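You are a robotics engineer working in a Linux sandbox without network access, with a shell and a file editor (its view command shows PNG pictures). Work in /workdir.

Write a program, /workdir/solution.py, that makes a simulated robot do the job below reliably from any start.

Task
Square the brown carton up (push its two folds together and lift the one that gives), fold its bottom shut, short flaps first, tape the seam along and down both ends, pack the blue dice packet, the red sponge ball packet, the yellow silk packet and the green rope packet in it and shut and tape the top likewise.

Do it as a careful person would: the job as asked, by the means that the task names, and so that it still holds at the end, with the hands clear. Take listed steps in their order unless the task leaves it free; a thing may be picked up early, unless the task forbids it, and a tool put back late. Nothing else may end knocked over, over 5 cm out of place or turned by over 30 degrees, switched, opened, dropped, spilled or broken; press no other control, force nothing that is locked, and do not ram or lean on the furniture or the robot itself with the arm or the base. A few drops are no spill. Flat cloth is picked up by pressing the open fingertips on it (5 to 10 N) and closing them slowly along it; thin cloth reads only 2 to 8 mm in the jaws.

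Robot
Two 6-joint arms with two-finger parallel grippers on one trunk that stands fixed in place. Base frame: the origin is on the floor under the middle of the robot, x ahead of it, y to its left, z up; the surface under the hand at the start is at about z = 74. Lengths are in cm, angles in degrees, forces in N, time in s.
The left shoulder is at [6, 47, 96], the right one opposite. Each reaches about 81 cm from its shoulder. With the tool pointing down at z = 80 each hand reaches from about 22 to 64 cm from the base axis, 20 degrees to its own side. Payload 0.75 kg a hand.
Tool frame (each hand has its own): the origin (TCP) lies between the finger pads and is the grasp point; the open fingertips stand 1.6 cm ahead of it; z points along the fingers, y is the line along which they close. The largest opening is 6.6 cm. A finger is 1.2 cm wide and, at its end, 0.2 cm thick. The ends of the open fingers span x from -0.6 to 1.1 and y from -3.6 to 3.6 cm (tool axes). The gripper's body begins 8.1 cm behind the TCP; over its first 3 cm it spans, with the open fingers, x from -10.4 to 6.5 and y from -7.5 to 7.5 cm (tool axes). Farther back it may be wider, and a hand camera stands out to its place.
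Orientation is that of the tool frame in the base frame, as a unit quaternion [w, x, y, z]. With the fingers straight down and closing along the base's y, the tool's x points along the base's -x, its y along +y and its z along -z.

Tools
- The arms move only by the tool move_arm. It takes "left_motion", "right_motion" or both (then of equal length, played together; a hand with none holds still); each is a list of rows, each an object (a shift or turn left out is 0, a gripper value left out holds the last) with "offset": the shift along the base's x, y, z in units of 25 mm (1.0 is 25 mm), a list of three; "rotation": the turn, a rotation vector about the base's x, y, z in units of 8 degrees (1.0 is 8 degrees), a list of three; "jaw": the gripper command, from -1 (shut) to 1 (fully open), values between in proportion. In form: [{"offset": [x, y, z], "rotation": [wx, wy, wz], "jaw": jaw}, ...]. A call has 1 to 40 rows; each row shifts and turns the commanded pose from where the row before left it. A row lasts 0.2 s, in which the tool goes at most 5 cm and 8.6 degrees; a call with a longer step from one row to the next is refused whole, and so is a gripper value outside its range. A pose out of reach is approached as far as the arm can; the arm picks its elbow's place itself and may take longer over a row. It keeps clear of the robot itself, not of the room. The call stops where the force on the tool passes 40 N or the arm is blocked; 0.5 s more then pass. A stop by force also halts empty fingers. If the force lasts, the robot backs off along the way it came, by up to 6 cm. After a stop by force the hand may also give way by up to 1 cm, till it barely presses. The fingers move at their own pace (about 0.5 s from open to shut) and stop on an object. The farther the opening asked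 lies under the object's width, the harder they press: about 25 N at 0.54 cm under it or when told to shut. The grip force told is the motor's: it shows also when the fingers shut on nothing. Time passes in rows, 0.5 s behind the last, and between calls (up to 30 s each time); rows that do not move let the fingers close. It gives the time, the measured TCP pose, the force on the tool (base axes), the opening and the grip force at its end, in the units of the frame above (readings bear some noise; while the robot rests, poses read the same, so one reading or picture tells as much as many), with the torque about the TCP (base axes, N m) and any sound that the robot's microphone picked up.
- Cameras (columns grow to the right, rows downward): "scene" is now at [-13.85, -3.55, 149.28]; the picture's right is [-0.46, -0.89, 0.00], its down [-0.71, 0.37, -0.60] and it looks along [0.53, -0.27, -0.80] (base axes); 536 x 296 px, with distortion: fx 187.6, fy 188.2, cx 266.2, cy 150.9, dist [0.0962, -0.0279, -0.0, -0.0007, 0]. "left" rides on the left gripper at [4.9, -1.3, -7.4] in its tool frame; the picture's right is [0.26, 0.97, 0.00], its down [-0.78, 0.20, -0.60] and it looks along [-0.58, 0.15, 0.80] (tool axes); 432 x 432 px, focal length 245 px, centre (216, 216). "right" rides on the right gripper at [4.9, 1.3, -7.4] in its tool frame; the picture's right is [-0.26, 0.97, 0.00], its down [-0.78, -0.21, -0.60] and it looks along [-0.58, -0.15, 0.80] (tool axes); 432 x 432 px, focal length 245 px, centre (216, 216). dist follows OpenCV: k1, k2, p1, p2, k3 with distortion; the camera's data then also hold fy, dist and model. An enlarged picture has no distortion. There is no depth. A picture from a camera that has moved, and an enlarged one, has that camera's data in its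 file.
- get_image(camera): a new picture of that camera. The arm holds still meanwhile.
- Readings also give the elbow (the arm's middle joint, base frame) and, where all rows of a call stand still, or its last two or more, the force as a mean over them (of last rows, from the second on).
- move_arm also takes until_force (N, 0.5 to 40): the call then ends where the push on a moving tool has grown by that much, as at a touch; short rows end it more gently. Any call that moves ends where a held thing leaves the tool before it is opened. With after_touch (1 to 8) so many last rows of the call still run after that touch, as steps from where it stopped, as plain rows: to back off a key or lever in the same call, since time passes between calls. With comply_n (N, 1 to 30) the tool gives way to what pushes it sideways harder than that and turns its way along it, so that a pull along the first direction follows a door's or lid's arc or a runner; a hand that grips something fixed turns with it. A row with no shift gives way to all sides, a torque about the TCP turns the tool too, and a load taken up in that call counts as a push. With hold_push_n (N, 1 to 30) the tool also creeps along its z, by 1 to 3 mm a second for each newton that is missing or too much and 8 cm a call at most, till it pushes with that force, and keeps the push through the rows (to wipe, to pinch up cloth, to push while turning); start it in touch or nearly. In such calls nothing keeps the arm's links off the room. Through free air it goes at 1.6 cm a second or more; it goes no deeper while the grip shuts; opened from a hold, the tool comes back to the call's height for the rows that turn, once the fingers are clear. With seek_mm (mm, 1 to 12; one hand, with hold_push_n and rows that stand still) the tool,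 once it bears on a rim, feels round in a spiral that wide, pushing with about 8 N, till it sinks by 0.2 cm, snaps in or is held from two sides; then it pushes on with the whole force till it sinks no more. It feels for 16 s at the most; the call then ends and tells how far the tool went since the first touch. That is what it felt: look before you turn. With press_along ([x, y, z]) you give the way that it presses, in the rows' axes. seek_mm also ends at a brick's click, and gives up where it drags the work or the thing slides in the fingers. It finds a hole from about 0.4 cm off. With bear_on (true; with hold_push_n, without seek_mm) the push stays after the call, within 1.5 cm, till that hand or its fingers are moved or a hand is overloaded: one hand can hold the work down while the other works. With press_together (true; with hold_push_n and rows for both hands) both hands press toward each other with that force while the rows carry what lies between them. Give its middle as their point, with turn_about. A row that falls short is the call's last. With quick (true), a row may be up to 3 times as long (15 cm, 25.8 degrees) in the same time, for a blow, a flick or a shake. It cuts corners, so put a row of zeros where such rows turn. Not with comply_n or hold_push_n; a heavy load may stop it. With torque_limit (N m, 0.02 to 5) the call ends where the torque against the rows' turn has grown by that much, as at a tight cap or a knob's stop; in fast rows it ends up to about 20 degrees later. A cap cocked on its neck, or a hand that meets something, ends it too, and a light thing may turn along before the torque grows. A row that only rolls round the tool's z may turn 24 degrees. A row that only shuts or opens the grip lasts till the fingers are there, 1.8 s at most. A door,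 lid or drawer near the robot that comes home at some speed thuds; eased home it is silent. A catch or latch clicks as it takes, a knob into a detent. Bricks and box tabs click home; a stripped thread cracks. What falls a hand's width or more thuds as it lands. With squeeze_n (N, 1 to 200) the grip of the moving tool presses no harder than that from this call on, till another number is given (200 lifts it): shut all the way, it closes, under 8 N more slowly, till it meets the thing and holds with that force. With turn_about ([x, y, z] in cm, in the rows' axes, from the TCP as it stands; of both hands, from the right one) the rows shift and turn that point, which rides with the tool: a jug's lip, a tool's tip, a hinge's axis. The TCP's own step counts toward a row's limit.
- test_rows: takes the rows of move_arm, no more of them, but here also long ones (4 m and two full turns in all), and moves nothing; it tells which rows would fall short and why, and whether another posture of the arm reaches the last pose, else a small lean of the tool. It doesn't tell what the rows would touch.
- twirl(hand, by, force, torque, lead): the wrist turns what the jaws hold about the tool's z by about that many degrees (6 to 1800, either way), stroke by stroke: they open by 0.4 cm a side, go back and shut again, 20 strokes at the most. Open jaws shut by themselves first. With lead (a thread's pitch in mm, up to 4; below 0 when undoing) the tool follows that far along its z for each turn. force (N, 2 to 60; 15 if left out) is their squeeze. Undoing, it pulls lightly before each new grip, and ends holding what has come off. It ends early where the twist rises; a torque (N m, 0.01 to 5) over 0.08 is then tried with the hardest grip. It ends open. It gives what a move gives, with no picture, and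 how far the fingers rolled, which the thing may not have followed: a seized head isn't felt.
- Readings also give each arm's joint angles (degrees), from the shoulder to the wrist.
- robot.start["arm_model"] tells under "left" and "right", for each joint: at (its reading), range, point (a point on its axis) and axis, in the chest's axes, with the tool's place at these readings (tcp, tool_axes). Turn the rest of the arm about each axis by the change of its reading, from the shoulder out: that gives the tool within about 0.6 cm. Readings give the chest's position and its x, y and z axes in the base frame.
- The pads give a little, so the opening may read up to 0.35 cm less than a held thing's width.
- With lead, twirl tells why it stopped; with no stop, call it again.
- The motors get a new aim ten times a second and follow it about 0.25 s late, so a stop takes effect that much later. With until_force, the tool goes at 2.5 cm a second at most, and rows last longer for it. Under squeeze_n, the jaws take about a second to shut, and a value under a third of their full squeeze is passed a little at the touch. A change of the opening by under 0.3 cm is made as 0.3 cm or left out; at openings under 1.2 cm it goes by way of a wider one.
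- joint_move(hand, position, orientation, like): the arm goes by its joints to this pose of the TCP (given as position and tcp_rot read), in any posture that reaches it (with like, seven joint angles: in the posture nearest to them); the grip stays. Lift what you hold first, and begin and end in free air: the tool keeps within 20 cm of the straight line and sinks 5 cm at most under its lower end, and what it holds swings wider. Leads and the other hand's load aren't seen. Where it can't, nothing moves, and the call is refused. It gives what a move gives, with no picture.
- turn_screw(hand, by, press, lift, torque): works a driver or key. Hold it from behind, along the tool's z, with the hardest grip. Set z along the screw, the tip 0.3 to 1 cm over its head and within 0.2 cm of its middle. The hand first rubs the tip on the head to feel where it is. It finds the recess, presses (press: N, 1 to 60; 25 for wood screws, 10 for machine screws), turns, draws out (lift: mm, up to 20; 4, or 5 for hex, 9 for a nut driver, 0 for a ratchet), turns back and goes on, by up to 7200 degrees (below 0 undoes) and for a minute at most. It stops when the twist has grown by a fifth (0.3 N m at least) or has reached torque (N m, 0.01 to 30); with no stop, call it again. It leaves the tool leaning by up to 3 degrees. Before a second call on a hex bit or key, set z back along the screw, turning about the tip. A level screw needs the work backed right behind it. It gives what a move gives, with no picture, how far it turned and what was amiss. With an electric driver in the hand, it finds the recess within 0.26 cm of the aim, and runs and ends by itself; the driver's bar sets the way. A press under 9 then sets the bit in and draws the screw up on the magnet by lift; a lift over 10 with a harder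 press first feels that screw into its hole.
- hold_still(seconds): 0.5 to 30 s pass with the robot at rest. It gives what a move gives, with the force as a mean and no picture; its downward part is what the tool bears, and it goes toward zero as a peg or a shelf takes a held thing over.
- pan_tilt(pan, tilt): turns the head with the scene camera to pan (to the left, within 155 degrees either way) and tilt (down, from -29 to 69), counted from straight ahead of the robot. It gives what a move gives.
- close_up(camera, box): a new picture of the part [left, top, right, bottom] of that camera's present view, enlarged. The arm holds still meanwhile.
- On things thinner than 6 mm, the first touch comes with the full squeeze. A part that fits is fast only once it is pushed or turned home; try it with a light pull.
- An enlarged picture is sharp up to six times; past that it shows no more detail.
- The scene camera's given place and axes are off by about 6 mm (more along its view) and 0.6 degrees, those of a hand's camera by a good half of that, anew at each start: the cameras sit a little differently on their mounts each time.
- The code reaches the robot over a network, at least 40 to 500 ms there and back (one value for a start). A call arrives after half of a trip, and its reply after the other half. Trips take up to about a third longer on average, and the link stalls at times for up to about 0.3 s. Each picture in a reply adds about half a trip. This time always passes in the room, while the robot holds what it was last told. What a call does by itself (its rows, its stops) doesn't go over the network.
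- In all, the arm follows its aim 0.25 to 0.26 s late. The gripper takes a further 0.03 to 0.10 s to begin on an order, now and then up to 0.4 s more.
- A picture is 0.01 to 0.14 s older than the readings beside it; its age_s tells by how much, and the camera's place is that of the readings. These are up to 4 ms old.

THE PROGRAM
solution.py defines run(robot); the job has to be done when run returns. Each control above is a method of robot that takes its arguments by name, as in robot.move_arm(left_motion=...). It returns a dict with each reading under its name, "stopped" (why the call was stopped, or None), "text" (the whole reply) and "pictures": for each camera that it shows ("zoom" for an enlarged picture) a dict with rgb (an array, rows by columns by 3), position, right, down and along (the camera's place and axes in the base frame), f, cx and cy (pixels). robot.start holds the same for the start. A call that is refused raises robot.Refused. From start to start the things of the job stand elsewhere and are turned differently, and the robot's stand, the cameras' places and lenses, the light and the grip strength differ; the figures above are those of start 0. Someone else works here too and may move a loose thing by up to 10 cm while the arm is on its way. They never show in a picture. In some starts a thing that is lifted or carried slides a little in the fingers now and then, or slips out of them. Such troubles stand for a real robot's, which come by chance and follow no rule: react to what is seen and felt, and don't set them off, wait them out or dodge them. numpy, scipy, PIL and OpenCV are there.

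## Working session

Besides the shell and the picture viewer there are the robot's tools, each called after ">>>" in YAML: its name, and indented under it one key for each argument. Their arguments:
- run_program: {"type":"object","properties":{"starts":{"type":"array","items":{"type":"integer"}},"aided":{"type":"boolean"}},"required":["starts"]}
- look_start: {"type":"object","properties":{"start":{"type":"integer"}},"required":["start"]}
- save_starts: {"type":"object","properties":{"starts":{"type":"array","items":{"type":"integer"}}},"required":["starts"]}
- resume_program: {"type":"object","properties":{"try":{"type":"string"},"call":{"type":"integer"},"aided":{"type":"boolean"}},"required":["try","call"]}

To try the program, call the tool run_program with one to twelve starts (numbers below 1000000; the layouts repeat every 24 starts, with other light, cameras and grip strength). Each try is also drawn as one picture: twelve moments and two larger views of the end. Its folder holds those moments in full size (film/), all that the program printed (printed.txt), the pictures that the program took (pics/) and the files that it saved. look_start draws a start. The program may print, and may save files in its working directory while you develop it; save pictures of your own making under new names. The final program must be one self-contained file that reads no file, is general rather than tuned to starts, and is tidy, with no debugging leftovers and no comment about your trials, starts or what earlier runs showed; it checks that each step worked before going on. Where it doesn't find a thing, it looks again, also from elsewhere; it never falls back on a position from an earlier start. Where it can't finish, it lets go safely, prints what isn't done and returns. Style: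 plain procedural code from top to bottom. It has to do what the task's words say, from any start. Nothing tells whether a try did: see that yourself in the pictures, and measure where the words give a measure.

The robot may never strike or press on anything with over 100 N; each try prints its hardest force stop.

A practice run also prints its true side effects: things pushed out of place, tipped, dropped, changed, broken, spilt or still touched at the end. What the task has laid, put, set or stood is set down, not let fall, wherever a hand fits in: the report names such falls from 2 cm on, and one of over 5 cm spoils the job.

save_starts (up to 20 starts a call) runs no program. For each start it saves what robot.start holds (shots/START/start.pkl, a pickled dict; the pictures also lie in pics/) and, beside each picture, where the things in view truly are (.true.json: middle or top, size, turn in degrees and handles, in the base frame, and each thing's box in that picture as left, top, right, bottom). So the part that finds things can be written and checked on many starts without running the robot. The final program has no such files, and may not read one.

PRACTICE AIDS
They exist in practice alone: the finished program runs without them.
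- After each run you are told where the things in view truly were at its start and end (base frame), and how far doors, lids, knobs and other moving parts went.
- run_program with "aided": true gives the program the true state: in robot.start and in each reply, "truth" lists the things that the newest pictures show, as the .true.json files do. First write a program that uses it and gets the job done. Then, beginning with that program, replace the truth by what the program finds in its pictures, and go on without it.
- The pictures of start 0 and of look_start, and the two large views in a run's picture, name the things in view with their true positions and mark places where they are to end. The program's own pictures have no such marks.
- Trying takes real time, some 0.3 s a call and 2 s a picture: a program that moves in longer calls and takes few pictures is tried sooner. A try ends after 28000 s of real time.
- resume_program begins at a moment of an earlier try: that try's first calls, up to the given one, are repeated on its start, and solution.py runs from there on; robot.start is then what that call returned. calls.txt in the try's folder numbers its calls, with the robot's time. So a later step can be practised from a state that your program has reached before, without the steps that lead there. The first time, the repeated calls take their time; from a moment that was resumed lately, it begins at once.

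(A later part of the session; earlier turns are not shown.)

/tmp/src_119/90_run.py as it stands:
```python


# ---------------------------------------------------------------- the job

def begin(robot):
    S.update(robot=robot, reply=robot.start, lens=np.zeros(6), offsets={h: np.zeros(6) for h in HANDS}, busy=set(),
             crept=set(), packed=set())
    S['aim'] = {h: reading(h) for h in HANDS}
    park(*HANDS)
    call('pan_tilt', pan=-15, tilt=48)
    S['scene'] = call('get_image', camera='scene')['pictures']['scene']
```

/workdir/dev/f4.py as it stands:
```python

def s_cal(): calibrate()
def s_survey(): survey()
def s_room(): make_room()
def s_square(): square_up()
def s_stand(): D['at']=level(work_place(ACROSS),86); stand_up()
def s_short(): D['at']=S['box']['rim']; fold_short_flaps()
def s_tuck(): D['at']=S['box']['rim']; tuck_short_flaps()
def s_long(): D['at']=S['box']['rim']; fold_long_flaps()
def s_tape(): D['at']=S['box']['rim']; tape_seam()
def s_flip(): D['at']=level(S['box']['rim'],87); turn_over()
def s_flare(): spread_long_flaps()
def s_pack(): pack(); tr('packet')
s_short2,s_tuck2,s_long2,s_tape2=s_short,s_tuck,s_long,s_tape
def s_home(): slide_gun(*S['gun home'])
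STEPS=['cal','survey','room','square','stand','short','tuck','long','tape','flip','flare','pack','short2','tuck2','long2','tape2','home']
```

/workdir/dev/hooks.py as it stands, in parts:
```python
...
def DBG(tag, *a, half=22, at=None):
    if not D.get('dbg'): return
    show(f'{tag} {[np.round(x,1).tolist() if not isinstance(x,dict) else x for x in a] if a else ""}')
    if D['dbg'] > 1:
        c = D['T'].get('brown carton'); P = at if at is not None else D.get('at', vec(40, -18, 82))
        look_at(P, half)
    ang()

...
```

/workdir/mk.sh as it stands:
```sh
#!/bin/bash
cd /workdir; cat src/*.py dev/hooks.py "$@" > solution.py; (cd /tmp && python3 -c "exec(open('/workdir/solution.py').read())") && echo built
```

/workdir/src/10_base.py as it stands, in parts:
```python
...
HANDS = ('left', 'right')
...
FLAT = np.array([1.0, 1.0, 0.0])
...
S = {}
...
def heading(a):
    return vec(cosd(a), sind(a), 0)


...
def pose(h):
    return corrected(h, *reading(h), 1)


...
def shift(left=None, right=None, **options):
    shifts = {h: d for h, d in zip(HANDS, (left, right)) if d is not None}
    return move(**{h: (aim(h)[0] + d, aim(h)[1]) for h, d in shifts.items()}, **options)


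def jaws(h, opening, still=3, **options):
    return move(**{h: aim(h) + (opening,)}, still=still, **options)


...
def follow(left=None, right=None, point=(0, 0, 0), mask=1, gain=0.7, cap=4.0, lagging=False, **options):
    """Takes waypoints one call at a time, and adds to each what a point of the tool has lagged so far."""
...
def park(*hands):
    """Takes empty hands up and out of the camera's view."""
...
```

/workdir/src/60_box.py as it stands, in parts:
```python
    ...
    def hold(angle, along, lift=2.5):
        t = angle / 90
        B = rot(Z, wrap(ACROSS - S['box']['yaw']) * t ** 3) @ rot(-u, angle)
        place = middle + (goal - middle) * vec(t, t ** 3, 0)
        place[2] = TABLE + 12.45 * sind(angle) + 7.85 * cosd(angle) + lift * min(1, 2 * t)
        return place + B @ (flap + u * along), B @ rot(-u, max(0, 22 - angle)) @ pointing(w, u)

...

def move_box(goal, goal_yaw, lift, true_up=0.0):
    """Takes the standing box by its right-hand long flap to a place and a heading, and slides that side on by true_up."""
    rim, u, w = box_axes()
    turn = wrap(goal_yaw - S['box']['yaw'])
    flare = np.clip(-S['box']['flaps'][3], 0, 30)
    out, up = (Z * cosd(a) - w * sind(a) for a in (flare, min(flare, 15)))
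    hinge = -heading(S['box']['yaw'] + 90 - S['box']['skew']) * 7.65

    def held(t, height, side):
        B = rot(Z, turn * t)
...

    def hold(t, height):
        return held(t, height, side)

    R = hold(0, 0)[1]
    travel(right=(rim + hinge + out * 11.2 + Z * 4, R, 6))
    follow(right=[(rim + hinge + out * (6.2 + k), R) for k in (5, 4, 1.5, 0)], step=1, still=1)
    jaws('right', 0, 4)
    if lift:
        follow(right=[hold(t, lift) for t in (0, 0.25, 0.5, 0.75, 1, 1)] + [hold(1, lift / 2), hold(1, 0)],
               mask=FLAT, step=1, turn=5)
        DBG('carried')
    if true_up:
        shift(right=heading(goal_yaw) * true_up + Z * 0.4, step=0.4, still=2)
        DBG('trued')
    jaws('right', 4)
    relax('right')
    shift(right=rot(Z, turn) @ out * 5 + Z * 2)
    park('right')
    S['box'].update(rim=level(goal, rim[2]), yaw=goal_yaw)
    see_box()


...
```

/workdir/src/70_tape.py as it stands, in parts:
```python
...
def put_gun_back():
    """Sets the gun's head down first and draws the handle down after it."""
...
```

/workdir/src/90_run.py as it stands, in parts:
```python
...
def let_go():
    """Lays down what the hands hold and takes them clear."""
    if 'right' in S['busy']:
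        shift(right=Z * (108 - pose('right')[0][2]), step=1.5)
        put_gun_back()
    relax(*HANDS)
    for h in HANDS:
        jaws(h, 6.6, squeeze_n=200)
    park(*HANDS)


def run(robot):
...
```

```bash
cd /workdir && sed -n 14,50p runs/145_start7/log.txt | cut -c1-210; grep -n " box " runs/145_start{1,18,19}/log.txt | cut -c1-150
```

```text
[93] touch right True tip z 73.72
[104] pressed [36.9, 2.7] t=162.3 | l p[40.  -5.4 74.9] e[0.5 0.4 0.5] a0.3 F[-5.1 11.   7.1] g0.0 | r p[ 40.4 -44.9  75.6] e[ 0.4 -2.6 -0. ] a2.4 F[  2.6 -15.6   6.1] g1.9
[104]      A bbf=0 btf=0 bw=178 fbf=0 ftf=0 lbf=0 ltf=0 lw=2 rbf=-0 [39.7, -17.4, 74.2] -90.0 0
[110] squeezed [0.3, 4.4] t=169.9 | l p[41.  -4.7 74.9] e[3.  2.2 0.5] a2.1 F[-5.5 20.3 12.6] g0.0 | r p[ 40.7 -43.7  77.9] e[ 0.7 -4.4 -0.4] a2.7 F[  7.  -26.   -4.5] g1.66
[110]      A bbf=0 btf=0 bw=170 fbf=0 ftf=0 lbf=0 ltf=0 lw=10 rbf=-0 [40.5, -16.6, 74.3] -91.0 1
[111] 40 [1.2] t=173.8 | l p[41.7 -4.2 74.9] e[1.6 1.3 0.5] a1.2 F[-9.6 18.5  8.8] g0.0 | r p[ 41.8 -41.3  83.7] e[ 0.2 -1.7 -0.7] a1.1 F[-0.5 -8.4 -4.2] g1.95
[111]      A bbf=0 btf=0 bw=148 fbf=0 ftf=0 lbf=0 ltf=0 lw=32 rbf=-0 [41.2, -16.3, 74.4] -91.0 1
[113]   STOP row 5 (left hand):  at 40 N  call move
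[116] 135 [34.2] t=181.2 | l p[42.6 -4.  74.8] e[ 0.8  1.  -0. ] a0.5 F[-18.1  28.7   9.5] g0.0 | r p[ 42.1 -38.8  86.1] e[ 0.2 -1.2 -0.2] a1.0 F[-4.2 -8.9  6.7] g1.92
[116]      A bbf=0 btf=0 bw=133 fbf=0 ftf=0 lbf=0 ltf=0 lw=47 rbf=-0 [41.9, -16.2, 74.3] -92.0 0
[118] back  t=213.0 | l p[41.  -4.6 76.8] e[-0.  -0.5  0.5] a0.8 F[-10.9  14.3   4.3] g0.0 | r p[ 41.4 -33.8  90.7] e[-0.2  0.5 -1. ] a1.4 F[10.1  3.  -3. ] g2.03
[118]      A bbf=0 btf=0 bw=122 fbf=1 ftf=0 lbf=0 ltf=0 lw=58 rbf=-0 [40.7, -17.3, 74.2] -91.0 0
[122] push_folds 25 [ 40.9 -16.3  74. ]
[123] box [ 40.3 -20.9  81.8] -91 fit 0.79  0 skew 31/32 [-1  3  1  0] [-1  3  1  0] wall 57
[123] #### ck stand t=221.0
[138] box [ 39.5 -17.6  91.6] -87 fit 0.88 err [-0.4  0.1] 0 skew 28/27 [0 0 0 1] [0 0 1 1]
[138] #### ck short t=257.9
[152] carried  t=281.6 | l p[ 26.8  48.9 105.2] e[-0.2 -1.1  1.2] a1.9 F[-0.1 -0.2  0.8] g6.58 | r p[ 34.2 -12.7  97.9] e[-0.   0.7  0.1] a0.7 F[ 3.1  4.7 10.9] g0.23
[152]      A bbf=1 btf=1 bw=118 fbf=-0 ftf=1 lbf=0 ltf=-0 lw=62 rbf=-0 rtf=0 rw=62 [34.2, -13.0, 86.6] -87.0 90
[157] box [ 40.7 -16.   91.6] -86 fit 0.94 err [-0.5  0.1] 1 skew 28/27 [ 0  0 -1  1] [0 0 1 0]
[157] squeeze [{'left': (50, 0), 'right': (55, 0)}] t=289.8 | l p[ 26.7  48.9 105.2] e[-0.3 -1.1  1.2] a1.9 F[ 0.  -0.8 -0.3] g6.58 | r p[ 27.4 -49.3 103.9] e[ 0.4  0.7 -0.1] a0.4 F[ 6.  -0.8  2.3] g6.6
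[157]      A bbf=1 btf=1 bw=118 fbf=-0 ftf=0 lbf=0 ltf=-0 lw=62 rbf=-0 rtf=0 rw=62 [34.2, -12.9, 86.6] -87.0 90
[166]   STOP row 3 (right hand): the held thing left the tool; the commanded pose is now the call move
[167] squeezed  t=332.5 | l p[34.3 -4.2 89.9] e[-0.  0. -0.] a0.1 F[-1.6  3.1 -0.4] g2.99 | r p[ 47.3 -27.9  89.8] e[ 0. -0. -0.] a0.2 F[-1.  -0.8  0.1] g3.02
[167]      A bbf=1 btf=1 bw=86 fbf=-0 ftf=0 lbf=0 ltf=-0 lw=94 rbf=-0 rtf=0 rw=94 [33.0, -16.3, 86.6] -94.0 90
[171] box [ 40.1 -15.9  91.6] -89 fit 0.82 err [-0.5  0.3] 0 skew 12/12 [0 0 0 2] [0 0 1 0]
[171] squeeze [{'left': (55, 0), 'right': (55, 0)}] t=343.4 | l p[ 26.8  49.5 104.6] e[-0.2 -0.5  0.6] a1.0 F[-5.5 -1.6 -7.2] g6.58 | r p[ 27.2 -49.8 104.5] e[0.2 0.2 0.5] a1.7 F[6.6 0.3 4.7] g6.6
[171]      A bbf=1 btf=1 bw=102 fbf=-0 ftf=0 lbf=0 ltf=-0 lw=78 rbf=-0 rtf=0 rw=78 [33.0, -14.7, 86.6] -89.0 90
[185] squeezed  t=390.1 | l p[36.3 -8.3 89.7] e[ 0.5  0.5 -0. ] a1.1 F[-2.9 10.   5.8] g3.02 | r p[ 45.2 -24.4  89.8] e[ 1.1 -2.  -0.5] a2.4 F[ 8.2 -5.8 -3.3] g3.02
[185]      A bbf=1 btf=1 bw=45 fbf=-0 ftf=-0 lbf=0 ltf=-0 lw=135 rbf=-0 rtf=0 rw=135 [33.6, -18.7, 86.6] -116.0 90
[189] box [ 39.5 -15.4  91.6] -104 fit 0.84 err [-0.5  0.5] 0 skew -10/-10 [0 2 0 2] [0 2 1 0]
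[190] box [ 39.5 -15.5  91.6] -104 fit 0.86 err [-0.5  0.4] 0 skew -11/-10 [ 0  1 -1  1] [0 1 1 0]
[204] carried  t=430.6 | l p[ 27.   49.6 104.6] e[-0.  -0.4  0.6] a1.2 F[-1.2 -0.6 -1.1] g6.58 | r p[ 33.7 -18.   98.2] e[0.2 0.1 0.4] a1.4 F[1.3 2.5 3.6] g0.23
[204]      A bbf=1 btf=1 bw=89 fbf=-1 ftf=1 lbf=0 ltf=-0 lw=91 rbf=-0 rtf=0 rw=91 [33.4, -18.1, 87.1] -86.0 92
[209] box [ 40.4 -17.1  91.6] -86 fit 0.87 err [-0.5  0.3] 0 skew -0/-0 [0 1 0 2] [ 0  1  1 -1]
[214] short [{'left': 41, 'right': 41}] t=452.4 | l p[39.3 -2.9 98.2] e[ 0.3 -0.1  0.6] a1.0 F[ 2.3 -2.3  6.1] g5.98 | r p[ 41.5 -31.2  98.1] e[ 0.1 -0.3  0.7] a1.0 F[ 0.6 -0.1  4.1] g6.01
[214]      A bbf=1 btf=1 bw=89 fbf=-1 ftf=1 lbf=0 ltf=-0 lw=91 rbf=-0 rtf=0 rw=91 [33.2, -18.0, 86.6] -86.0 90
runs/145_start1/log.txt:30:[143] box [ 43.2 -15.7  81.8] -95 fit 0.96  0 skew 7/7 [-1 -1  1 -2] [-1 -1  1 -2] wall 83
runs/145_start1/log.txt:32:[158] box [ 41.1 -15.4  91.6] -86 fit 0.96 err [-0.3  0.2] 0 skew 7/8 [-1  0 -5  4] [0 0 0 0]
runs/145_start1/log.txt:38:[176] box [ 39.2 -21.6  91.6] -114 fit 0.52 err [ 1.9 -1.7] 15 skew 9/-9 [ 1 -2  1  0] [0 0 0 0]
runs/145_start1/log.txt:39:[177] box [ 36.8 -20.   91.6] -129 fit 0.97 err [-0.5 -0.1] 0 skew -6/-9 [ 0 -1 -3  3] [0 0 0 0]
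runs/145_start1/log.txt:40:[178] box [ 36.8 -20.   91.6] -129 fit 0.96 err [-0.6 -0.1] -0 skew -7/-9 [ 1 -1 -4  3] [0 0 0 0]
runs/145_start1/log.txt:43:[197] box [ 41.  -16.8  91.6] -86 fit 0.96 err [-0.4  0.1] 0 skew -1/-1 [-1 -1 -7  5] [ 0 -1  0  0]
runs/145_start1/log.txt:54:[217] box [ 40.7 -16.5  91.6] -86 fit 0.90 err [-0.4  0. ] -0 skew 2/3 [58 51 -6  5] [56 51  1  0]
runs/145_start18/log.txt:31:[160] box [40.6 -8.4 81.8] -94 fit 1.14  0 skew 7/7 [ 1  0 -1  1] [ 1  0 -1  1] wall 83
runs/145_start18/log.txt:33:[175] box [ 40.4 -15.4  91.6] -86 fit 0.90 err [-0.6  0.4] 0 skew 9/9 [ 1  1 -1  1] [0 1 0 0]
runs/145_start18/log.txt:39:[193] box [ 39.8 -15.1  91.6] -98 fit 0.92 err [-0.7  0.2] 1 skew -9/-9 [ 2  0 -1  2] [0 0 0 0]
runs/145_start18/log.txt:42:[212] box [ 40.4 -17.   91.6] -84 fit 0.91 err [-0.7  0.3] 1 skew 1/1 [ 2  0 -2  2] [0 0 0 0]
runs/145_start18/log.txt:53:[232] box [ 40.5 -17.2  91.6] -85 fit 0.84 err [-0.5  0.3] 1 skew 3/1 [47 51 -1  3] [48 48  0  0]
runs/145_start19/log.txt:30:[184] box [ 39.2 -19.7  81.8] -90 fit 0.77  -0 skew 7/7 [0 0 0 1] [0 0 0 1] wall 83
runs/145_start19/log.txt:32:[199] box [ 40.9 -16.1  91.6] -85 fit 0.98 err [ 0.1 -0. ] -0 skew 8/8 [-2  0 -5  0] [0 0 0 0]
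runs/145_start19/log.txt:38:[217] box [ 41.  -16.   91.6] -98 fit 0.90 err [ 0.1 -0.1] -0 skew -10/-10 [-1  1 -6  2] [0 1 0 0]
runs/145_start19/log.txt:41:[236] box [ 40.9 -17.1  91.6] -85 fit 0.89 err [-0.  -0.1] -1 skew -1/0 [-1  0 -6  4] [0 0 0 0]
runs/145_start19/log.txt:52:[256] box [ 40.8 -17.1  91.6] -85 fit 0.82 err [ 0.2 -0.3] -0 skew 2/2 [58 51 -4  2] [56 51  0  0]
```

```bash
cd /workdir && python3 - <<'E'
import re
p='src/60_box.py'; s=open(p).read()
s=s.replace('''def move_box(goal, goal_yaw, lift, true_up=0.0):
    """Takes the standing box by its right-hand long flap to a place and a heading, and slides that side on by true_up."""''','''def move_box(goal, goal_yaw, lift):
    """Takes the standing box by its right-hand long flap to a place and a heading."""''')
s=s.replace('''    if lift:
        follow(right=[hold(t, lift) for t in (0, 0.25, 0.5, 0.75, 1, 1)] + [hold(1, lift / 2), hold(1, 0)],
               mask=FLAT, step=1, turn=5)
        DBG('carried')
    if true_up:
        shift(right=heading(goal_yaw) * true_up + Z * 0.4, step=0.4, still=2)
        DBG('trued')
''','''    follow(right=[hold(t, lift) for t in (0, 0.25, 0.5, 0.75, 1, 1)] + [hold(1, lift / 2), hold(1, 0)],
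           mask=FLAT, step=1, turn=5)
    DBG('carried')
''')
open(p,'w').write(s)
p='src/90_run.py'; s=open(p).read()
s=s.replace('''    if 'right' in S['busy']:
        shift(right=Z * (108 - pose('right')[0][2]), step=1.5)
        put_gun_back()
''','''    if 'right' in S['busy']:
        with suppress(Dropped):
            shift(right=Z * (108 - pose('right')[0][2]), step=1.5)
            put_gun_back()
''').replace('''        jaws(h, 6.6, squeeze_n=200)
    park(*HANDS)
''','''        jaws(h, 6.6, squeeze_n=200)
    park(*HANDS)
    S['busy'].clear()
''')
open(p,'w').write(s)
E
grep -n "true_up" src/*.py dev/hooks.py; cat go.sh; cat dev/hooks.py | head -220
```

```text
#!/bin/bash
# usage: go.sh STOP "dict(stage=level)"
cd /workdir; (cat dev/f4.py; echo "STOP='$1'; DBGS=${2:-{\}}; RENAME={'end':'${3:-end}'}"; cat dev/drv.py) > dev/_cur.py; ./mk.sh dev/_cur.py


# ================================================================ DEV
import re, pickle, builtins, time, sys, glob, traceback
np.set_printoptions(precision=1, suppress=True, linewidth=200)
_log = open('log.txt', 'w')
D = {'n': 0, 'T': {}, 'pics': []}
def log(*a):
    builtins.print(f"[{D['n']}]", *a, file=_log, flush=True)
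def _truth(r):
    for t in r.get('truth') or []: D['T'][t['name']] = t
def call(name, **args):
    r = getattr(S['robot'], name)(**args)
    D['n'] += 1
    if 'left_position' in r: S['reply'] = r
    _truth(r)
    if name in ('close_up', 'get_image'):
        f = sys._getframe(1); st = []
        while f and len(st) < 5: st.append(f.f_code.co_name); f = f.f_back
        pic = list(r['pictures'].values())[0]
        rec = dict(n=D['n'], by=st, tag=D.get('tag'), stage=D.get('stage'), cam=args['camera'], pic={k: v for k, v in pic.items()}, T={k: dict(v) for k, v in D['T'].items()},
                   seen=[t['name'] for t in r.get('truth') or []], reply={k: v for k, v in S['reply'].items() if k not in ('pictures', 'truth', 'arm_model')},
                   S={k: v for k, v in S.items() if k not in ('robot', 'reply', 'scene', 'back', 'sights', 'heard')})
        pickle.dump(rec, open(f"p{D['n']:04d}.pkl", 'wb'))
    elif 'text' in r:
        extra = [l for l in r['text'].split('\n') if l and not l.startswith(('time_s', 'left_', 'right_', 'chest', 'head', 'left joints', 'right joints', 'stops so far', 'stopped in'))]
        ex = ' / '.join(extra)
        if r.get('stopped') and 'until_force' not in args: log('  STOP', re.sub(r'the force on the tool passed its limit|\(the readings.*', '', str(r['stopped']))[11:90], sys._getframe(2).f_code.co_name, sys._getframe(3).f_code.co_name)
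        ex = re.sub(r'hand out of reach, approached as far as the arm can: |\(1 is at the shoulder\)', '', ex)
        if ex and ('short by' in ex or ('heard' in ex and 'heard: rip' not in ex) or D.get('verbose')): log('  >>', ex[:160])
    return r
def show(tag='', hands=HANDS):
    r = S['reply']; s = f"{tag} t={r['time_s']}"
    for h in hands:
        p, R = pose(h); cp, cR = aim(h)
        s += f" | {h[0]} p{p} e{p-cp} a{norm(rotvec(R@cR.T)):.1f} F{vec(*r[h+'_wrist_force'])} g{gap(h)}"
    log(s)
def ck(name):
    pickle.dump(({k: v for k, v in S.items() if k not in ('robot', 'reply')}, dict({k: D[k] for k in ('n', 'T')}, where=[S['reply'][h + '_position'] for h in HANDS], time=S['reply']['time_s'])), open(f'ck_{name}.pkl', 'wb'))
    log(f'#### ck {name} t={S["reply"]["time_s"]}')
def resume(robot, run, name):
    s, d = pickle.load(open(glob.glob(f'/workdir/runs/{run:03d}_*/ck_{name}.pkl')[0], 'rb'))
    S.update(dict(crept=set())); S.update(s); D.update(d); S['robot'] = robot; S['reply'] = robot.start; _truth(robot.start)
def ang():
    o = [''.join(w[0] for w in n.split()[2:]) + f"={t['now']:.0f}" for n, t in sorted(D['T'].items()) if 'now' in t]
    c = D['T'].get('brown carton')
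    log('     A', ' '.join(o), *([c['centre'], c['yaw'], c['tilt']] if c else []))
def tr(*names):
    for n, t in D['T'].items():
        if any(k in n for k in names): log('     T', n.replace('brown carton', 'bc'), t.get('centre', t.get('top')), *[f'{k}={t[k]}' for k in ('yaw', 'tilt', 'now') if k in t])
_call0 = call
def call(name, **args):
    old = {k: vec(*t['centre']) for k, t in D['T'].items() if 'centre' in t}
    r = _call0(name, **args)
    for t in r.get('truth') or []:
        n = t['name']
        if n in old and n in D.get('seen', ()) and ('packet' in n or n in ('brown carton', 'red tape gun', 'stock tray', 'carton leaflet')):
            d = norm(vec(*t['centre']) - old[n]); near = min(norm(pose(h)[0] - old[n]) for h in HANDS)
            held = n == 'brown carton' or gap('right') < 5 or gap('left') < 5
            if d > 1.0 and (not held or n in ('stock tray', 'carton leaflet')): log('  MOVED', n, old[n], t['centre'], f'hand {near:.0f}', [f.name for f in traceback.extract_stack()[-5:-1]])
    D['seen'] = [t['name'] for t in r.get('truth') or []]
    return r
def traced(name, after=None):
    f = globals()[name]
    def g(*a, **k):
        r = f(*a, **k)
        if after: after(r, *a, **k)
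        else: log(name, r if r is not None else '')
        return r
    globals()[name] = g
def _cmp(name, r, t, period, fix=None):
    if r is None: log(name, 'NOT FOUND'); return
    if t is None: log(name, r[0], f'{r[1]:.0f}'); return
    c = vec(*t['centre']) + (fix(t) if fix else 0)
    log(name, r[0], f'{r[1]:.0f}', 'err', (r[0] - c)[:2], f"{wrap(r[1] - t['yaw'], period):.0f}")
traced('find_flat', lambda r: _cmp('flat', r, D['T'].get('brown carton'), 360, lambda t: heading(t['yaw']) * 7.5))
traced('find_gun', lambda r: _cmp('gun' if not r or r[2] == 0 else f'gun !! FACE {r[2]}', r, D['T'].get('red tape gun'), 360))
traced('find_packet', lambda r, n, *a: _cmp(n, r, ([t for k, t in D['T'].items() if k.startswith(n) and 'packet' in k] or [None])[0], 180))
traced('fit_errors', lambda r, v: log('cal', r[0], f'{r[1]:.2f}'))
traced('touch_down', lambda r, h, *a: log('touch', h, r, f'tip z {min((pose(h)[0] + FINGERS[[0,1,2,3,8,9,10,11]] * vec(1, gap(h) / 6.6 + .03, 1) @ pose(h)[1].T)[:, 2]):.2f}'))
def stage(name):
    D['stage'] = name; ck(name)

def DBG(tag, *a, half=22, at=None):
    if not D.get('dbg'): return
    show(f'{tag} {[np.round(x,1).tolist() if not isinstance(x,dict) else x for x in a] if a else ""}')
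    if D['dbg'] > 1:
        c = D['T'].get('brown carton'); P = at if at is not None else D.get('at', vec(40, -18, 82))
        look_at(P, half)
    ang()

def autoresume(robot):
    best = None
    for f in glob.glob('/workdir/runs/*/ck_*.pkl'):
        d, name = f.rsplit('/', 1); name = name[3:-4]
        if int(d.split('/')[-1][:3]) < 55: continue
        l = [l for l in open(d + '/log.txt') if f'#### ck {name} t=' in l]
        if not l: continue
        dt = abs(float(l[-1].split(' t=')[1]) - robot.start['time_s'])
        if dt > 8: continue
        s, dd = pickle.load(open(f, 'rb'))
        e = sum(norm(vec(*w) - robot.start[h + '_position']) for h, w in zip(HANDS, dd.get('where', [s['aim'][h][0] for h in HANDS]))) + 0.1 * dt
        if best is None or e < best[0]: best = (e, s, dd, d, name)
    e, s, dd, d, name = best
    S.update(crept=set()); S['hand looks'] = False; S.update(s); S.get('box', {}).setdefault('strip', False); D.update(dd); S['robot'] = robot; S['reply'] = robot.start; _truth(robot.start); log(d[14:], name, f'{e:.2f}')
    return name

def true_box():
    T = D['T']; a = vec(*T['brown carton']['centre']); c = T['brown carton']; b = S['box']
    P = {n[13:]: t for n, t in T.items() if n.startswith('brown carton ') and n in D['seen']}
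    yaw = wrap(c['yaw'], 180, b['yaw']); u = heading(yaw); w = np.cross(Z, u)
    bw = [t['now'] for n, t in P.items() if n == 'back wall'] + [180 - t['now'] for n, t in P.items() if n in ('left wall', 'right wall')]
    back = [vec(*P['back wall']['centre'])] if 'back wall' in P else [vec(*t['pivot']) for n, t in P.items() if n.startswith('back') and 'flap' in n and not b.get('lying')]
    skew = b.get('skew', 0)
    if back:
        m = (a + back[0]) / 2; d = back[0] - a
        skew = -wrap(bearing(d) - yaw - 90, 180) if not b.get('lying') else np.degrees(np.arctan2(d @ u, d[2]))
    else: m = a + w * 7.65 * np.sign((b['rim'] - a) @ w)
    flaps = b['flaps'].copy()
    if not b.get('lying'):
        for n, t in P.items():
            d = vec(*t.get('centre', m)) - m
            if 'flap' in n and ('bottom' in n) == (b['rim'][2] > 88):
                k = (0 if d @ u > 0 else 1) if n.split()[0] in ('left', 'right') else (2 if d @ w > 0 else 3)
                flaps[k] = t['now']
    return dict(rim=level(m, b['rim'][2]), yaw=yaw, skew=skew, flaps=flaps, wall=180 - bw[0] if bw else 90, tilt=c['tilt'], z=m[2])
def _see_truth():
    b = S['box']; look_at(level(b['rim'], b['rim'][2] - 3), 22); t = true_box()
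    log('box', t['rim'], f"{t['yaw']:.0f}", t['flaps'], f"skew {t['skew']:.0f} tilt {t['tilt']} z {t['z']:.1f}")
    b.update(rim=t['rim'], yaw=t['yaw'], flaps=t['flaps'], skew=t['skew'])
if 'see_box' not in globals(): see_box = _see_truth
_call1 = call
def call(name, **args):
    r = _call1(name, **args)
    if name == 'move_arm' and D.get('dbg') == 3 and not D['stage'].startswith('tape') and min(pose(h)[0][2] for h in HANDS) < D.get('zmax', 97) and not any(f.name in ('come_down','travel','touch_down') for f in traceback.extract_stack()[-6:]):
        look_at(D.get('at', vec(40, -18, 82)), D.get('half', 22))
        s = ''
        for h in HANDS:
            if h + '_motion' in args:
                p, R = pose(h); s += f" {h[0]}{p + R @ TIPS} F{np.round(vec(*S['reply'][h + '_wrist_force'])).astype(int)}"
        T = D['T']; o = [''.join(w[0] for w in n.split()[2:]) + f"={t['now']:.0f}" for n, t in sorted(T.items()) if 'now' in t and n in D['seen'] and abs(t['now']) > 3 and n.split()[2:] not in (['back', 'wall'],)]
        c = T.get('brown carton'); log(s, *o, c['centre'], c['yaw'], c['tilt'])
    return r

def true_gun():
    g = D['T']['red tape gun']; G = vec(*g['centre']); d = G - vec(*g['handles'][0]); y = -pose('right')[1][:, 1]
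    n = unit(np.cross(d, y)); gx = rot(n, -np.degrees(np.arctan2(1.8, 9.3))) @ unit(d); gy = np.cross(n, gx)
    return G + 14.1 * gx - 5 * gy, np.column_stack([gx, gy, n])
def _gun_truth():
    p, R = pose('right'); look_at(p + R @ S['grip'][0] * 0.5, 19); c, G = true_gun()
    S['grip'] = R.T @ (c - p), R.T @ G; log('gun in hand', S['grip'][0], 'gx', S['grip'][1][:, 0].round(2).tolist(), 'model', gun_in_hand(45)[0], gun_in_hand(45)[1][:, 0].round(2).tolist())
if 'measure_gun' not in globals(): measure_gun = _gun_truth
def DBG_ROLL(place, lean, lag):
    if not D.get('dbg'): return
    rim, u, w = box_axes(); B = np.column_stack([u, w, Z]); p, R = pose('right')
    s = 'RIP' if heard('rip') else ''
    if D['dbg'] > 2:
        look_at(level(rim, rim[2] + 2), 20); c = D['T']['brown carton']; g = D['T']['red tape gun']; s += f" gun {g['tilt']} {g['yaw']:.0f}"
    log(f" {(place - rim) @ B} {lean} est {(roller() - rim) @ B} lag {lag @ B} skew {rotvec(R @ roller_at(place, lean)[1].T) @ B} tw {S['twist'] @ B} F{np.round(force('right') @ B).astype(int)}", s)
traced('measure_gun', lambda r: log('seat', S['seat'], f'{r:.0f}', 'true tilt', D['T']['red tape gun']['tilt'], 'est %.1f' % (90 - abs(np.degrees(np.arcsin((pose('right')[1] @ S['grip'][1])[2, 2]))))))

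traced('packet_near', lambda r, h, n, *a: _cmp(h + ' sees ' + n, r, ([t for k, t in D['T'].items() if k.startswith(n) and 'packet' in k] or [None])[0], 180))

def DBG_FLIP(point, goals):
    if not D.get('dbg'): return
    rim, u, w = box_axes(); B = np.column_stack([u, w, Z])
    log('  flip', point, *[f"{h[0]} {(pose(h)[0] - g[0]) @ B} {rotvec(pose(h)[1] @ g[1].T) @ B} F{force(h) @ w:.0f}" for h, g in goals.items()])

def from_picture(robot, run, n):
    r = pickle.load(open(f'/workdir/runs/{run}/p{n:04d}.pkl', 'rb'))
    cks = [pickle.load(open(f, 'rb')) for f in glob.glob(f'/workdir/runs/{run}/ck_*.pkl')]
    s, d = max((c for c in cks if c[1]['n'] <= n), key=lambda c: c[1]['n'])
    S['hand looks'] = False; S.update(s); S.update(r['S']); D.update(n=n, T=r['T'], stage='tape', seen=r['seen']); S['robot'] = robot; S['reply'] = robot.start

def _box_after(r, cam, expected, *a):
    f, fit = r; keep = S.get('box'); S['box'] = f
    try:
        t = true_box(); e = '' if f['lying'] else f"err {(f['rim'] - t['rim'])[:2]}"
        log('box', f['rim'], f"{f['yaw']:.0f} fit {fit:.2f}", e, f"{f['yaw'] - t['yaw']:.0f} skew {f['skew']:.0f}/{t['skew']:.0f}", f['flaps'].round().astype(int), t['flaps'].round().astype(int), *([f"wall {t['wall']:.0f}"] if f['lying'] else [f"TILT {t['tilt']}"] if abs(t['tilt'] - 90) > 1 else []))
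    except Exception as e: log('box', f, fit)
    S['box'] = keep
traced('fit_box', _box_after)
_tg1 = true_gun
def true_gun():
    g = D['T']['red tape gun']; G = vec(*g['centre']); d = unit(G - vec(*g['handles'][0])); n0 = _tg1()[1][:, 2]
    if abs(d[2]) > 0.85: return _tg1()
    n = min((rot(d, a) @ n0 for a in np.arange(-25, 25, 0.25)), key=lambda n: abs(n[2] - cosd(g['tilt'])))
    gx = rot(n, -np.degrees(np.arctan2(1.8, 9.3))) @ d; A = np.column_stack([gx, np.cross(n, gx), n])
    return G + A @ GUN_ROLLER, A

traced('gun_lies_at', lambda r, *a: r or log('gun moved')); traced('is_taped', lambda r, *a: log('is_taped', a, r)); traced('gun_near', lambda r, *a: _cmp('gun near', r, D['T'].get('red tape gun'), 360)); traced('push_folds', lambda r, *a: log('push_folds', a[2], r))

def troller():
    look_at(level(S['box']['rim'], S['box']['rim'][2] + 4), 24); t = true_box(); c, G = true_gun()
    u = heading(t['yaw']); B = np.column_stack([u, np.cross(Z, u), Z]); p, R = pose('right'); g = R.T @ G
    rim0 = D.setdefault('rim0', t['rim'])
    return dict(r=(c - t['rim']) @ B, lean=np.degrees(np.arctan2(G[:, 0] @ u, -G[2, 0])), side=np.degrees(np.arcsin(G[:, 0] @ B[:, 1])),
                sw=np.degrees(np.arctan2(g[2, 0], g[0, 0])), pry=np.degrees(np.arcsin(g[1, 0])), box=((t['rim'] - rim0) @ B)[:2], yaw=t['yaw'], tilt=t['tilt'], B=B)
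def gun_yaw(u):
    g = D['T']['red tape gun']; G = pose('right')[1] @ S['grip'][1]; dd = vec(*g['centre']) - vec(*g['handles'][0])
    def res(x):
        A = turned(x) @ G
        return np.r_[(A @ vec(9.3, 1.8, 0) - dd) / 0.05, (np.degrees(np.arccos(abs(A[2, 2]))) - min(g['tilt'], 180 - g['tilt'])) / 0.4, wrap(bearing(A[:, 0]) - g['yaw']) * norm(A[:2, 0]) / 0.1]
    return turned(least_squares(res, np.zeros(3)).x) @ G, vec(*g['centre'])
def DBG_ROLL(place, lean, push):
    rim, u, w = box_axes(); e = S['end']
    s = ''.join(k[0].upper() for k in ('rip', 'snap') if heard(k)); T = -e * w @ S['reply']['right_torque']
    if not D.get('dbg'):
        if push and place[2] < 0: D.setdefault('roll', []).append(f"{place[2]:.0f}:{T:.1f}{s}")
        elif D.get('roll'): log('wall', *D.pop('roll'))
        if -1 < place[2] < -0.5 and push: log('wall', e, *D.pop('roll'), f'push {push:.1f}')
        return
    if place[0] > 13 and place[2] > -5: return
    look_at(level(rim, rim[2] + 4), 24); t = true_box(); ut = heading(t['yaw']); A, c = gun_yaw(ut); B = np.column_stack([ut * e, np.cross(Z, ut), Z]); g = pose('right')[1].T @ A
    log(f"{place[[0, 2]]} p{push:.1f} e{(roller() - rim) @ np.column_stack([u * e, w, Z])} T{(c + A @ GUN_ROLLER - t['rim']) @ B} l{np.degrees(np.arcsin(A[:, 0] @ B[:, 0])):.0f} c{np.degrees(np.arcsin(A[:, 0] @ B[:, 1])):.0f} y{np.degrees(np.arcsin(A[:, 2] @ B[:, 0])):.0f} q{S['reply']['right_joint angles'][5]:.0f} g{gap('right'):.2f} M{T:.2f}", *([f"b{(t['rim'] - rim)[:2]}"] if norm(t['rim'] - rim) > 1.2 else []), s)
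```

```bash
cd /workdir && ./go.sh end "{}" && python3 -c "import ast;ast.parse(open('solution.py').read())" && cat dev/drv.py
```

```text
built
def run(robot):
    if robot.start['time_s']>0: name=autoresume(robot); name=RENAME.get(name,name)
    else: begin(robot); name=STEPS[0]
    try:
        for k in range(STEPS.index(name),len(STEPS)):
            n=STEPS[k]
            if n!=name: stage(n)
            if n==STOP: return
            D['stage']=n; D['dbg']=DBGS.get(n,0); globals()['s_'+n]()
        stage('end')
    except Trouble as e: log('TROUBLE',e)
```

>>> run_program:
  starts: [2,5,8,11,12,13,15,22,23,17,20,21]
  aided: true

```text
start 2: the program ran to its end; ended at 2417 s after 1140 calls; force stops 0; side effects: none; picture: runs/146_start2/film.png
truly, at the start (base frame, cm): brown carton middle [48.9, -1.5, 74.2], turned -88.0 degrees; blue dice packet middle [40.9, 21.2, 76.0], turned -82.0 degrees; brown carton inside top [44.5, -1.7, 81.8], turned -88.0 degrees; red sponge ball packet middle [46.9, 27.3, 76.5], turned -87.0 degrees; yellow silk packet middle [53.9, 22.9, 75.8], turned -83.0 degrees; green rope packet middle [59.7, 27.4, 76.3], turned -88.0 degrees; stock tray middle [50.1, 24.5, 74.6], turned -85.0 degrees; brown carton left bottom flap middle [40.3, 1.7, 74.8], turned to 0.0 degrees (shut 90.0, open 0.0); brown carton front bottom flap middle [40.1, -1.9, 74.2], turned to 0.0 degrees (shut 90.0, open 0.0); brown carton back bottom flap middle [40.7, -16.8, 75.1], turned to 0.0 degrees (shut 90.0, open 0.0); brown carton left wall middle [48.8, 2.0, 74.8], turned to 2.0 degrees (shut 90.0, open 0.0); brown carton back wall middle [49.6, -16.5, 75.1], turned to 178.0 degrees (shut 90.0, open 0.0); brown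 carton left top flap middle [57.3, 2.4, 74.8], turned to 0.0 degrees (shut 90.0, open 0.0); brown carton front top flap middle [57.8, -1.1, 74.2], turned to 0.0 degrees (shut 90.0, open 0.0); brown carton back top flap middle [58.5, -16.1, 75.1], turned to 0.0 degrees (shut 90.0, open 0.0); red t-shirt middle [69.4, 52.6, 79.0], its own corners (two of the hem, then the upper outer ends) [[65.1, 42.8, 74.6], [66.9, 46.0, 74.5], [73.4, 43.0, 77.4], [71.9, 43.0, 74.8]], the middle of its top edge [71.6, 58.4, 82.3], 12% lying open
truly, at the end (base frame, cm): brown carton middle [40.5, -23.5, 79.2], turned 169.0 degrees; green rope packet middle [35.4, -18.5, 76.4], turned 172.0 degrees; brown carton front top flap middle [41.2, -19.7, 84.3], turned to 89.8 degrees (shut 90.0, open 0.0); red tape gun middle [53.8, -36.8, 76.9], turned 10.0 degrees; brown carton right top flap middle [34.6, -14.4, 83.9], turned to 90.0 degrees (shut 90.0, open 0.0)
truly, parts that move: brown carton left bottom flap turns from 90 (shut) to 0 (open) degrees: 0 at the start, 0 to 167.9 on the way, 89.7 at the end; brown carton front bottom flap turns from 90 (shut) to 0 (open) degrees: 0 at the start, -2.1 to 91 on the way, 90 at the end; brown carton back bottom flap turns from 90 (shut) to 0 (open) degrees: 0 at the start, -4.8 to 91 on the way, 90 at the end; brown carton left wall turns from 90 (shut) to 0 (open) degrees: 2 at the start, 2 to 135 on the way, 89.1 at the end; brown carton back wall turns from 90 (shut) to 0 (open) degrees: 178 at the start, 45 to 178 on the way, 90.9 at the end; brown carton left top flap turns from 90 (shut) to 0 (open) degrees: 0 at the start, 0 to 146.5 on the way, 90.1 at the end; brown carton front top flap turns from 90 (shut) to 0 (open) degrees: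 0 at the start, -58.7 to 90.3 on the way, 89.8 at the end; brown carton back top flap turns from 90 (shut) to 0 (open) degrees: 0 at the start, -53.6 to 90.3 on the way, 90.3 at the end

start 5: the program ran to its end; ended at 2687 s after 1262 calls; force stops 1, the hardest at 40 N; side effects: none; picture: runs/146_start5/film.png
truly, at the start (base frame, cm): blue dice packet middle [40.4, 16.0, 76.0], turned -93.0 degrees; brown carton inside top [42.6, -9.0, 81.8], turned -96.0 degrees; red sponge ball packet middle [47.4, 20.9, 76.5], turned -98.0 degrees; yellow silk packet middle [53.5, 15.3, 75.8], turned -94.0 degrees; green rope packet middle [60.0, 18.6, 76.3], turned -99.0 degrees; brown carton front bottom flap middle [38.2, -8.5, 74.2], turned to 0.0 degrees (shut 90.0, open 0.0); brown carton left bottom flap middle [39.0, -5.1, 74.8], turned to 0.0 degrees (shut 90.0, open 0.0); brown carton back bottom flap middle [36.8, -23.5, 75.1], turned to 0.0 degrees (shut 90.0, open 0.0); brown carton left wall middle [47.4, -5.9, 74.8], turned to 2.0 degrees (shut 90.0, open 0.0); brown carton back wall middle [45.6, -24.3, 75.1], turned to 178.0 degrees (shut 90.0, open 0.0); stock tray middle [50.1, 17.6, 74.6], turned -96.0 degrees; brown carton left top flap middle [55.9, -6.7, 74.8], turned to 0.0 degrees (shut 90.0, open 0.0); brown carton front top flap middle [55.9, -10.3, 74.2], turned to 0.0 degrees (shut 90.0, open 0.0); brown carton back top flap middle [54.4, -25.2, 75.1], turned to 0.0 degrees (shut 90.0, open 0.0)
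truly, at the end (base frame, cm): brown carton middle [40.4, -23.2, 79.2], turned 167.0 degrees; brown carton inside top [42.1, -15.7, 74.8], turned 167.0 degrees; green rope packet middle [36.1, -17.9, 76.4], turned 169.0 degrees; brown carton front top flap middle [41.3, -19.5, 84.3], turned to 89.9 degrees (shut 90.0, open 0.0); red tape gun middle [55.2, -43.1, 76.9], turned 2.0 degrees; brown carton right top flap middle [34.9, -14.1, 83.9], turned to 90.0 degrees (shut 90.0, open 0.0); brown carton left top flap middle [49.2, -17.4, 83.9], turned to 90.0 degrees (shut 90.0, open 0.0); brown carton right wall middle [31.1, -13.2, 79.2], turned to 89.4 degrees (shut 90.0, open 0.0); brown carton front bottom flap middle [41.3, -19.5, 74.2], turned to 90.0 degrees (shut 90.0, open 0.0)
truly, parts that move: brown carton front bottom flap turns from 90 (shut) to 0 (open) degrees: 0 at the start, -2 to 90.6 on the way, 90 at the end; brown carton left bottom flap turns from 90 (shut) to 0 (open) degrees: 0 at the start, -7.8 to 170.7 on the way, 89.7 at the end; brown carton back bottom flap turns from 90 (shut) to 0 (open) degrees: 0 at the start, -11.2 to 90.8 on the way, 90 at the end; brown carton left wall turns from 90 (shut) to 0 (open) degrees: 2 at the start, 2 to 135 on the way, 89.4 at the end; brown carton back wall turns from 90 (shut) to 0 (open) degrees: 178 at the start, 45 to 178 on the way, 90.6 at the end; brown carton left top flap turns from 90 (shut) to 0 (open) degrees: 0 at the start, -0.6 to 146.7 on the way, 90 at the end; brown carton front top flap turns from 90 (shut) to 0 (open) degrees: 0 at the start, -58.2 to 90.4 on the way, 89.9 at the end; brown carton back top flap turns from 90 (shut) to 0 (open) degrees: 0 at the start, -52.9 to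 90.4 on the way, 90.3 at the end

start 8: the program ran to its end; ended at 2133 s after 1126 calls; force stops 0; side effects: none; picture: runs/146_start8/film.png
truly, at the start (base frame, cm): brown carton middle [38.7, -12.8, 74.2], turned -72.0 degrees; blue dice packet middle [30.6, 15.1, 76.0], turned -94.0 degrees; brown carton inside top [34.4, -14.2, 81.8], turned -72.0 degrees; red sponge ball packet middle [37.7, 19.8, 76.5], turned -99.0 degrees; yellow silk packet middle [43.7, 14.0, 75.8], turned -95.0 degrees; green rope packet middle [50.3, 17.3, 76.3], turned -100.0 degrees; brown carton left wall middle [37.6, -9.4, 74.8], turned to 2.0 degrees (shut 90.0, open 0.0); brown carton front bottom flap middle [30.2, -15.5, 74.2], turned to 0.0 degrees (shut 90.0, open 0.0); brown carton back wall middle [43.3, -27.1, 75.1], turned to 178.0 degrees (shut 90.0, open 0.0); brown carton left bottom flap middle [29.5, -12.1, 74.8], turned to 0.0 degrees (shut 90.0, open 0.0); stock tray middle [40.3, 16.4, 74.6], turned -97.0 degrees; brown carton back bottom flap middle [34.8, -29.8, 75.1], turned to 0.0 degrees (shut 90.0, open 0.0); brown carton front top flap middle [47.1, -10.1, 74.2], turned to 0.0 degrees (shut 90.0, open 0.0); brown carton left top flap middle [45.7, -6.8, 74.8], turned to 0.0 degrees (shut 90.0, open 0.0); brown carton back top flap middle [51.8, -24.3, 75.1], turned to 0.0 degrees (shut 90.0, open 0.0); red tape gun middle [48.2, -49.5, 76.9], turned 11.0 degrees
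truly, at the end (base frame, cm): brown carton middle [38.7, -23.4, 79.2], turned 167.0 degrees; brown carton inside top [40.4, -16.0, 74.8], turned 167.0 degrees; green rope packet middle [34.9, -18.1, 76.4], turned 167.0 degrees; red tape gun middle [49.4, -49.7, 76.9], turned 17.0 degrees; brown carton front top flap middle [39.6, -19.7, 84.3], turned to 89.9 degrees (shut 90.0, open 0.0); red t-shirt middle [59.4, 42.7, 79.0], its own corners (two of the hem, then the upper outer ends) [[55.1, 32.8, 74.6], [56.9, 36.0, 74.5], [63.4, 33.0, 77.4], [61.9, 33.0, 74.8]], the middle of its top edge [61.6, 48.5, 82.3], 12% lying open; brown carton right top flap middle [33.2, -14.2, 83.9], turned to 90.0 degrees (shut 90.0, open 0.0); brown carton left top flap middle [47.5, -17.7, 83.9], turned to 90.0 degrees (shut 90.0, open 0.0); washing basket middle [60.0, 43.0, 78.2], turned -180.0 degrees; brown carton right wall middle [29.5, -13.3, 79.2], turned to 89.1 degrees (shut 90.0, open 0.0); brown carton back top flap middle [41.1, -12.1, 84.3], turned to 90.3 degrees (shut 90.0, open 0.0)
truly, parts that move: brown carton left wall turns from 90 (shut) to 0 (open) degrees: 2 at the start, 2 to 135 on the way, 89.1 at the end; brown carton front bottom flap turns from 90 (shut) to 0 (open) degrees: 0 at the start, -2.4 to 91.2 on the way, 90 at the end; brown carton back wall turns from 90 (shut) to 0 (open) degrees: 178 at the start, 45 to 178 on the way, 90.9 at the end; brown carton left bottom flap turns from 90 (shut) to 0 (open) degrees: 0 at the start, 0 to 168.8 on the way, 89.7 at the end; brown carton back bottom flap turns from 90 (shut) to 0 (open) degrees: 0 at the start, -7.5 to 91.1 on the way, 90 at the end; brown carton front top flap turns from 90 (shut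) to 0 (open) degrees: 0 at the start, -62.2 to 90.6 on the way, 89.9 at the end; brown carton left top flap turns from 90 (shut) to 0 (open) degrees: 0 at the start, 0 to 146.5 on the way, 90 at the end; brown carton back top flap turns from 90 (shut) to 0 (open) degrees: 0 at the start, -58.8 to 90.5 on the way, 90.3 at the end

start 11: the program ran to its end; ended at 1739 s after 997 calls; force stops 0; side effects: none; picture: runs/146_start11/film.png
truly, at the start (base frame, cm): brown carton middle [44.5, -8.9, 74.2], turned -76.0 degrees; blue dice packet middle [61.8, 18.2, 76.0], turned 80.0 degrees; brown carton inside top [40.1, -10.0, 81.8], turned -76.0 degrees; red sponge ball packet middle [54.2, 14.4, 76.5], turned 75.0 degrees; yellow silk packet middle [49.0, 20.8, 75.8], turned 79.0 degrees; green rope packet middle [42.0, 18.3, 76.3], turned 74.0 degrees; brown carton left bottom flap middle [35.4, -7.6, 74.8], turned to 0.0 degrees (shut 90.0, open 0.0); brown carton front bottom flap middle [35.8, -11.1, 74.2], turned to 0.0 degrees (shut 90.0, open 0.0); brown carton left wall middle [43.6, -5.5, 74.8], turned to 2.0 degrees (shut 90.0, open 0.0); brown carton back bottom flap middle [39.5, -25.7, 75.1], turned to 0.0 degrees (shut 90.0, open 0.0); brown carton back wall middle [48.2, -23.5, 75.1], turned to 178.0 degrees (shut 90.0, open 0.0); brown carton left top flap middle [51.8, -3.4, 74.8], turned to 0.0 degrees (shut 90.0, open 0.0); brown carton front top flap middle [53.1, -6.7, 74.2], turned to 0.0 degrees (shut 90.0, open 0.0); brown carton back top flap middle [56.8, -21.3, 75.1], turned to 0.0 degrees (shut 90.0, open 0.0); stock tray middle [52.0, 18.0, 74.6], turned 77.0 degrees
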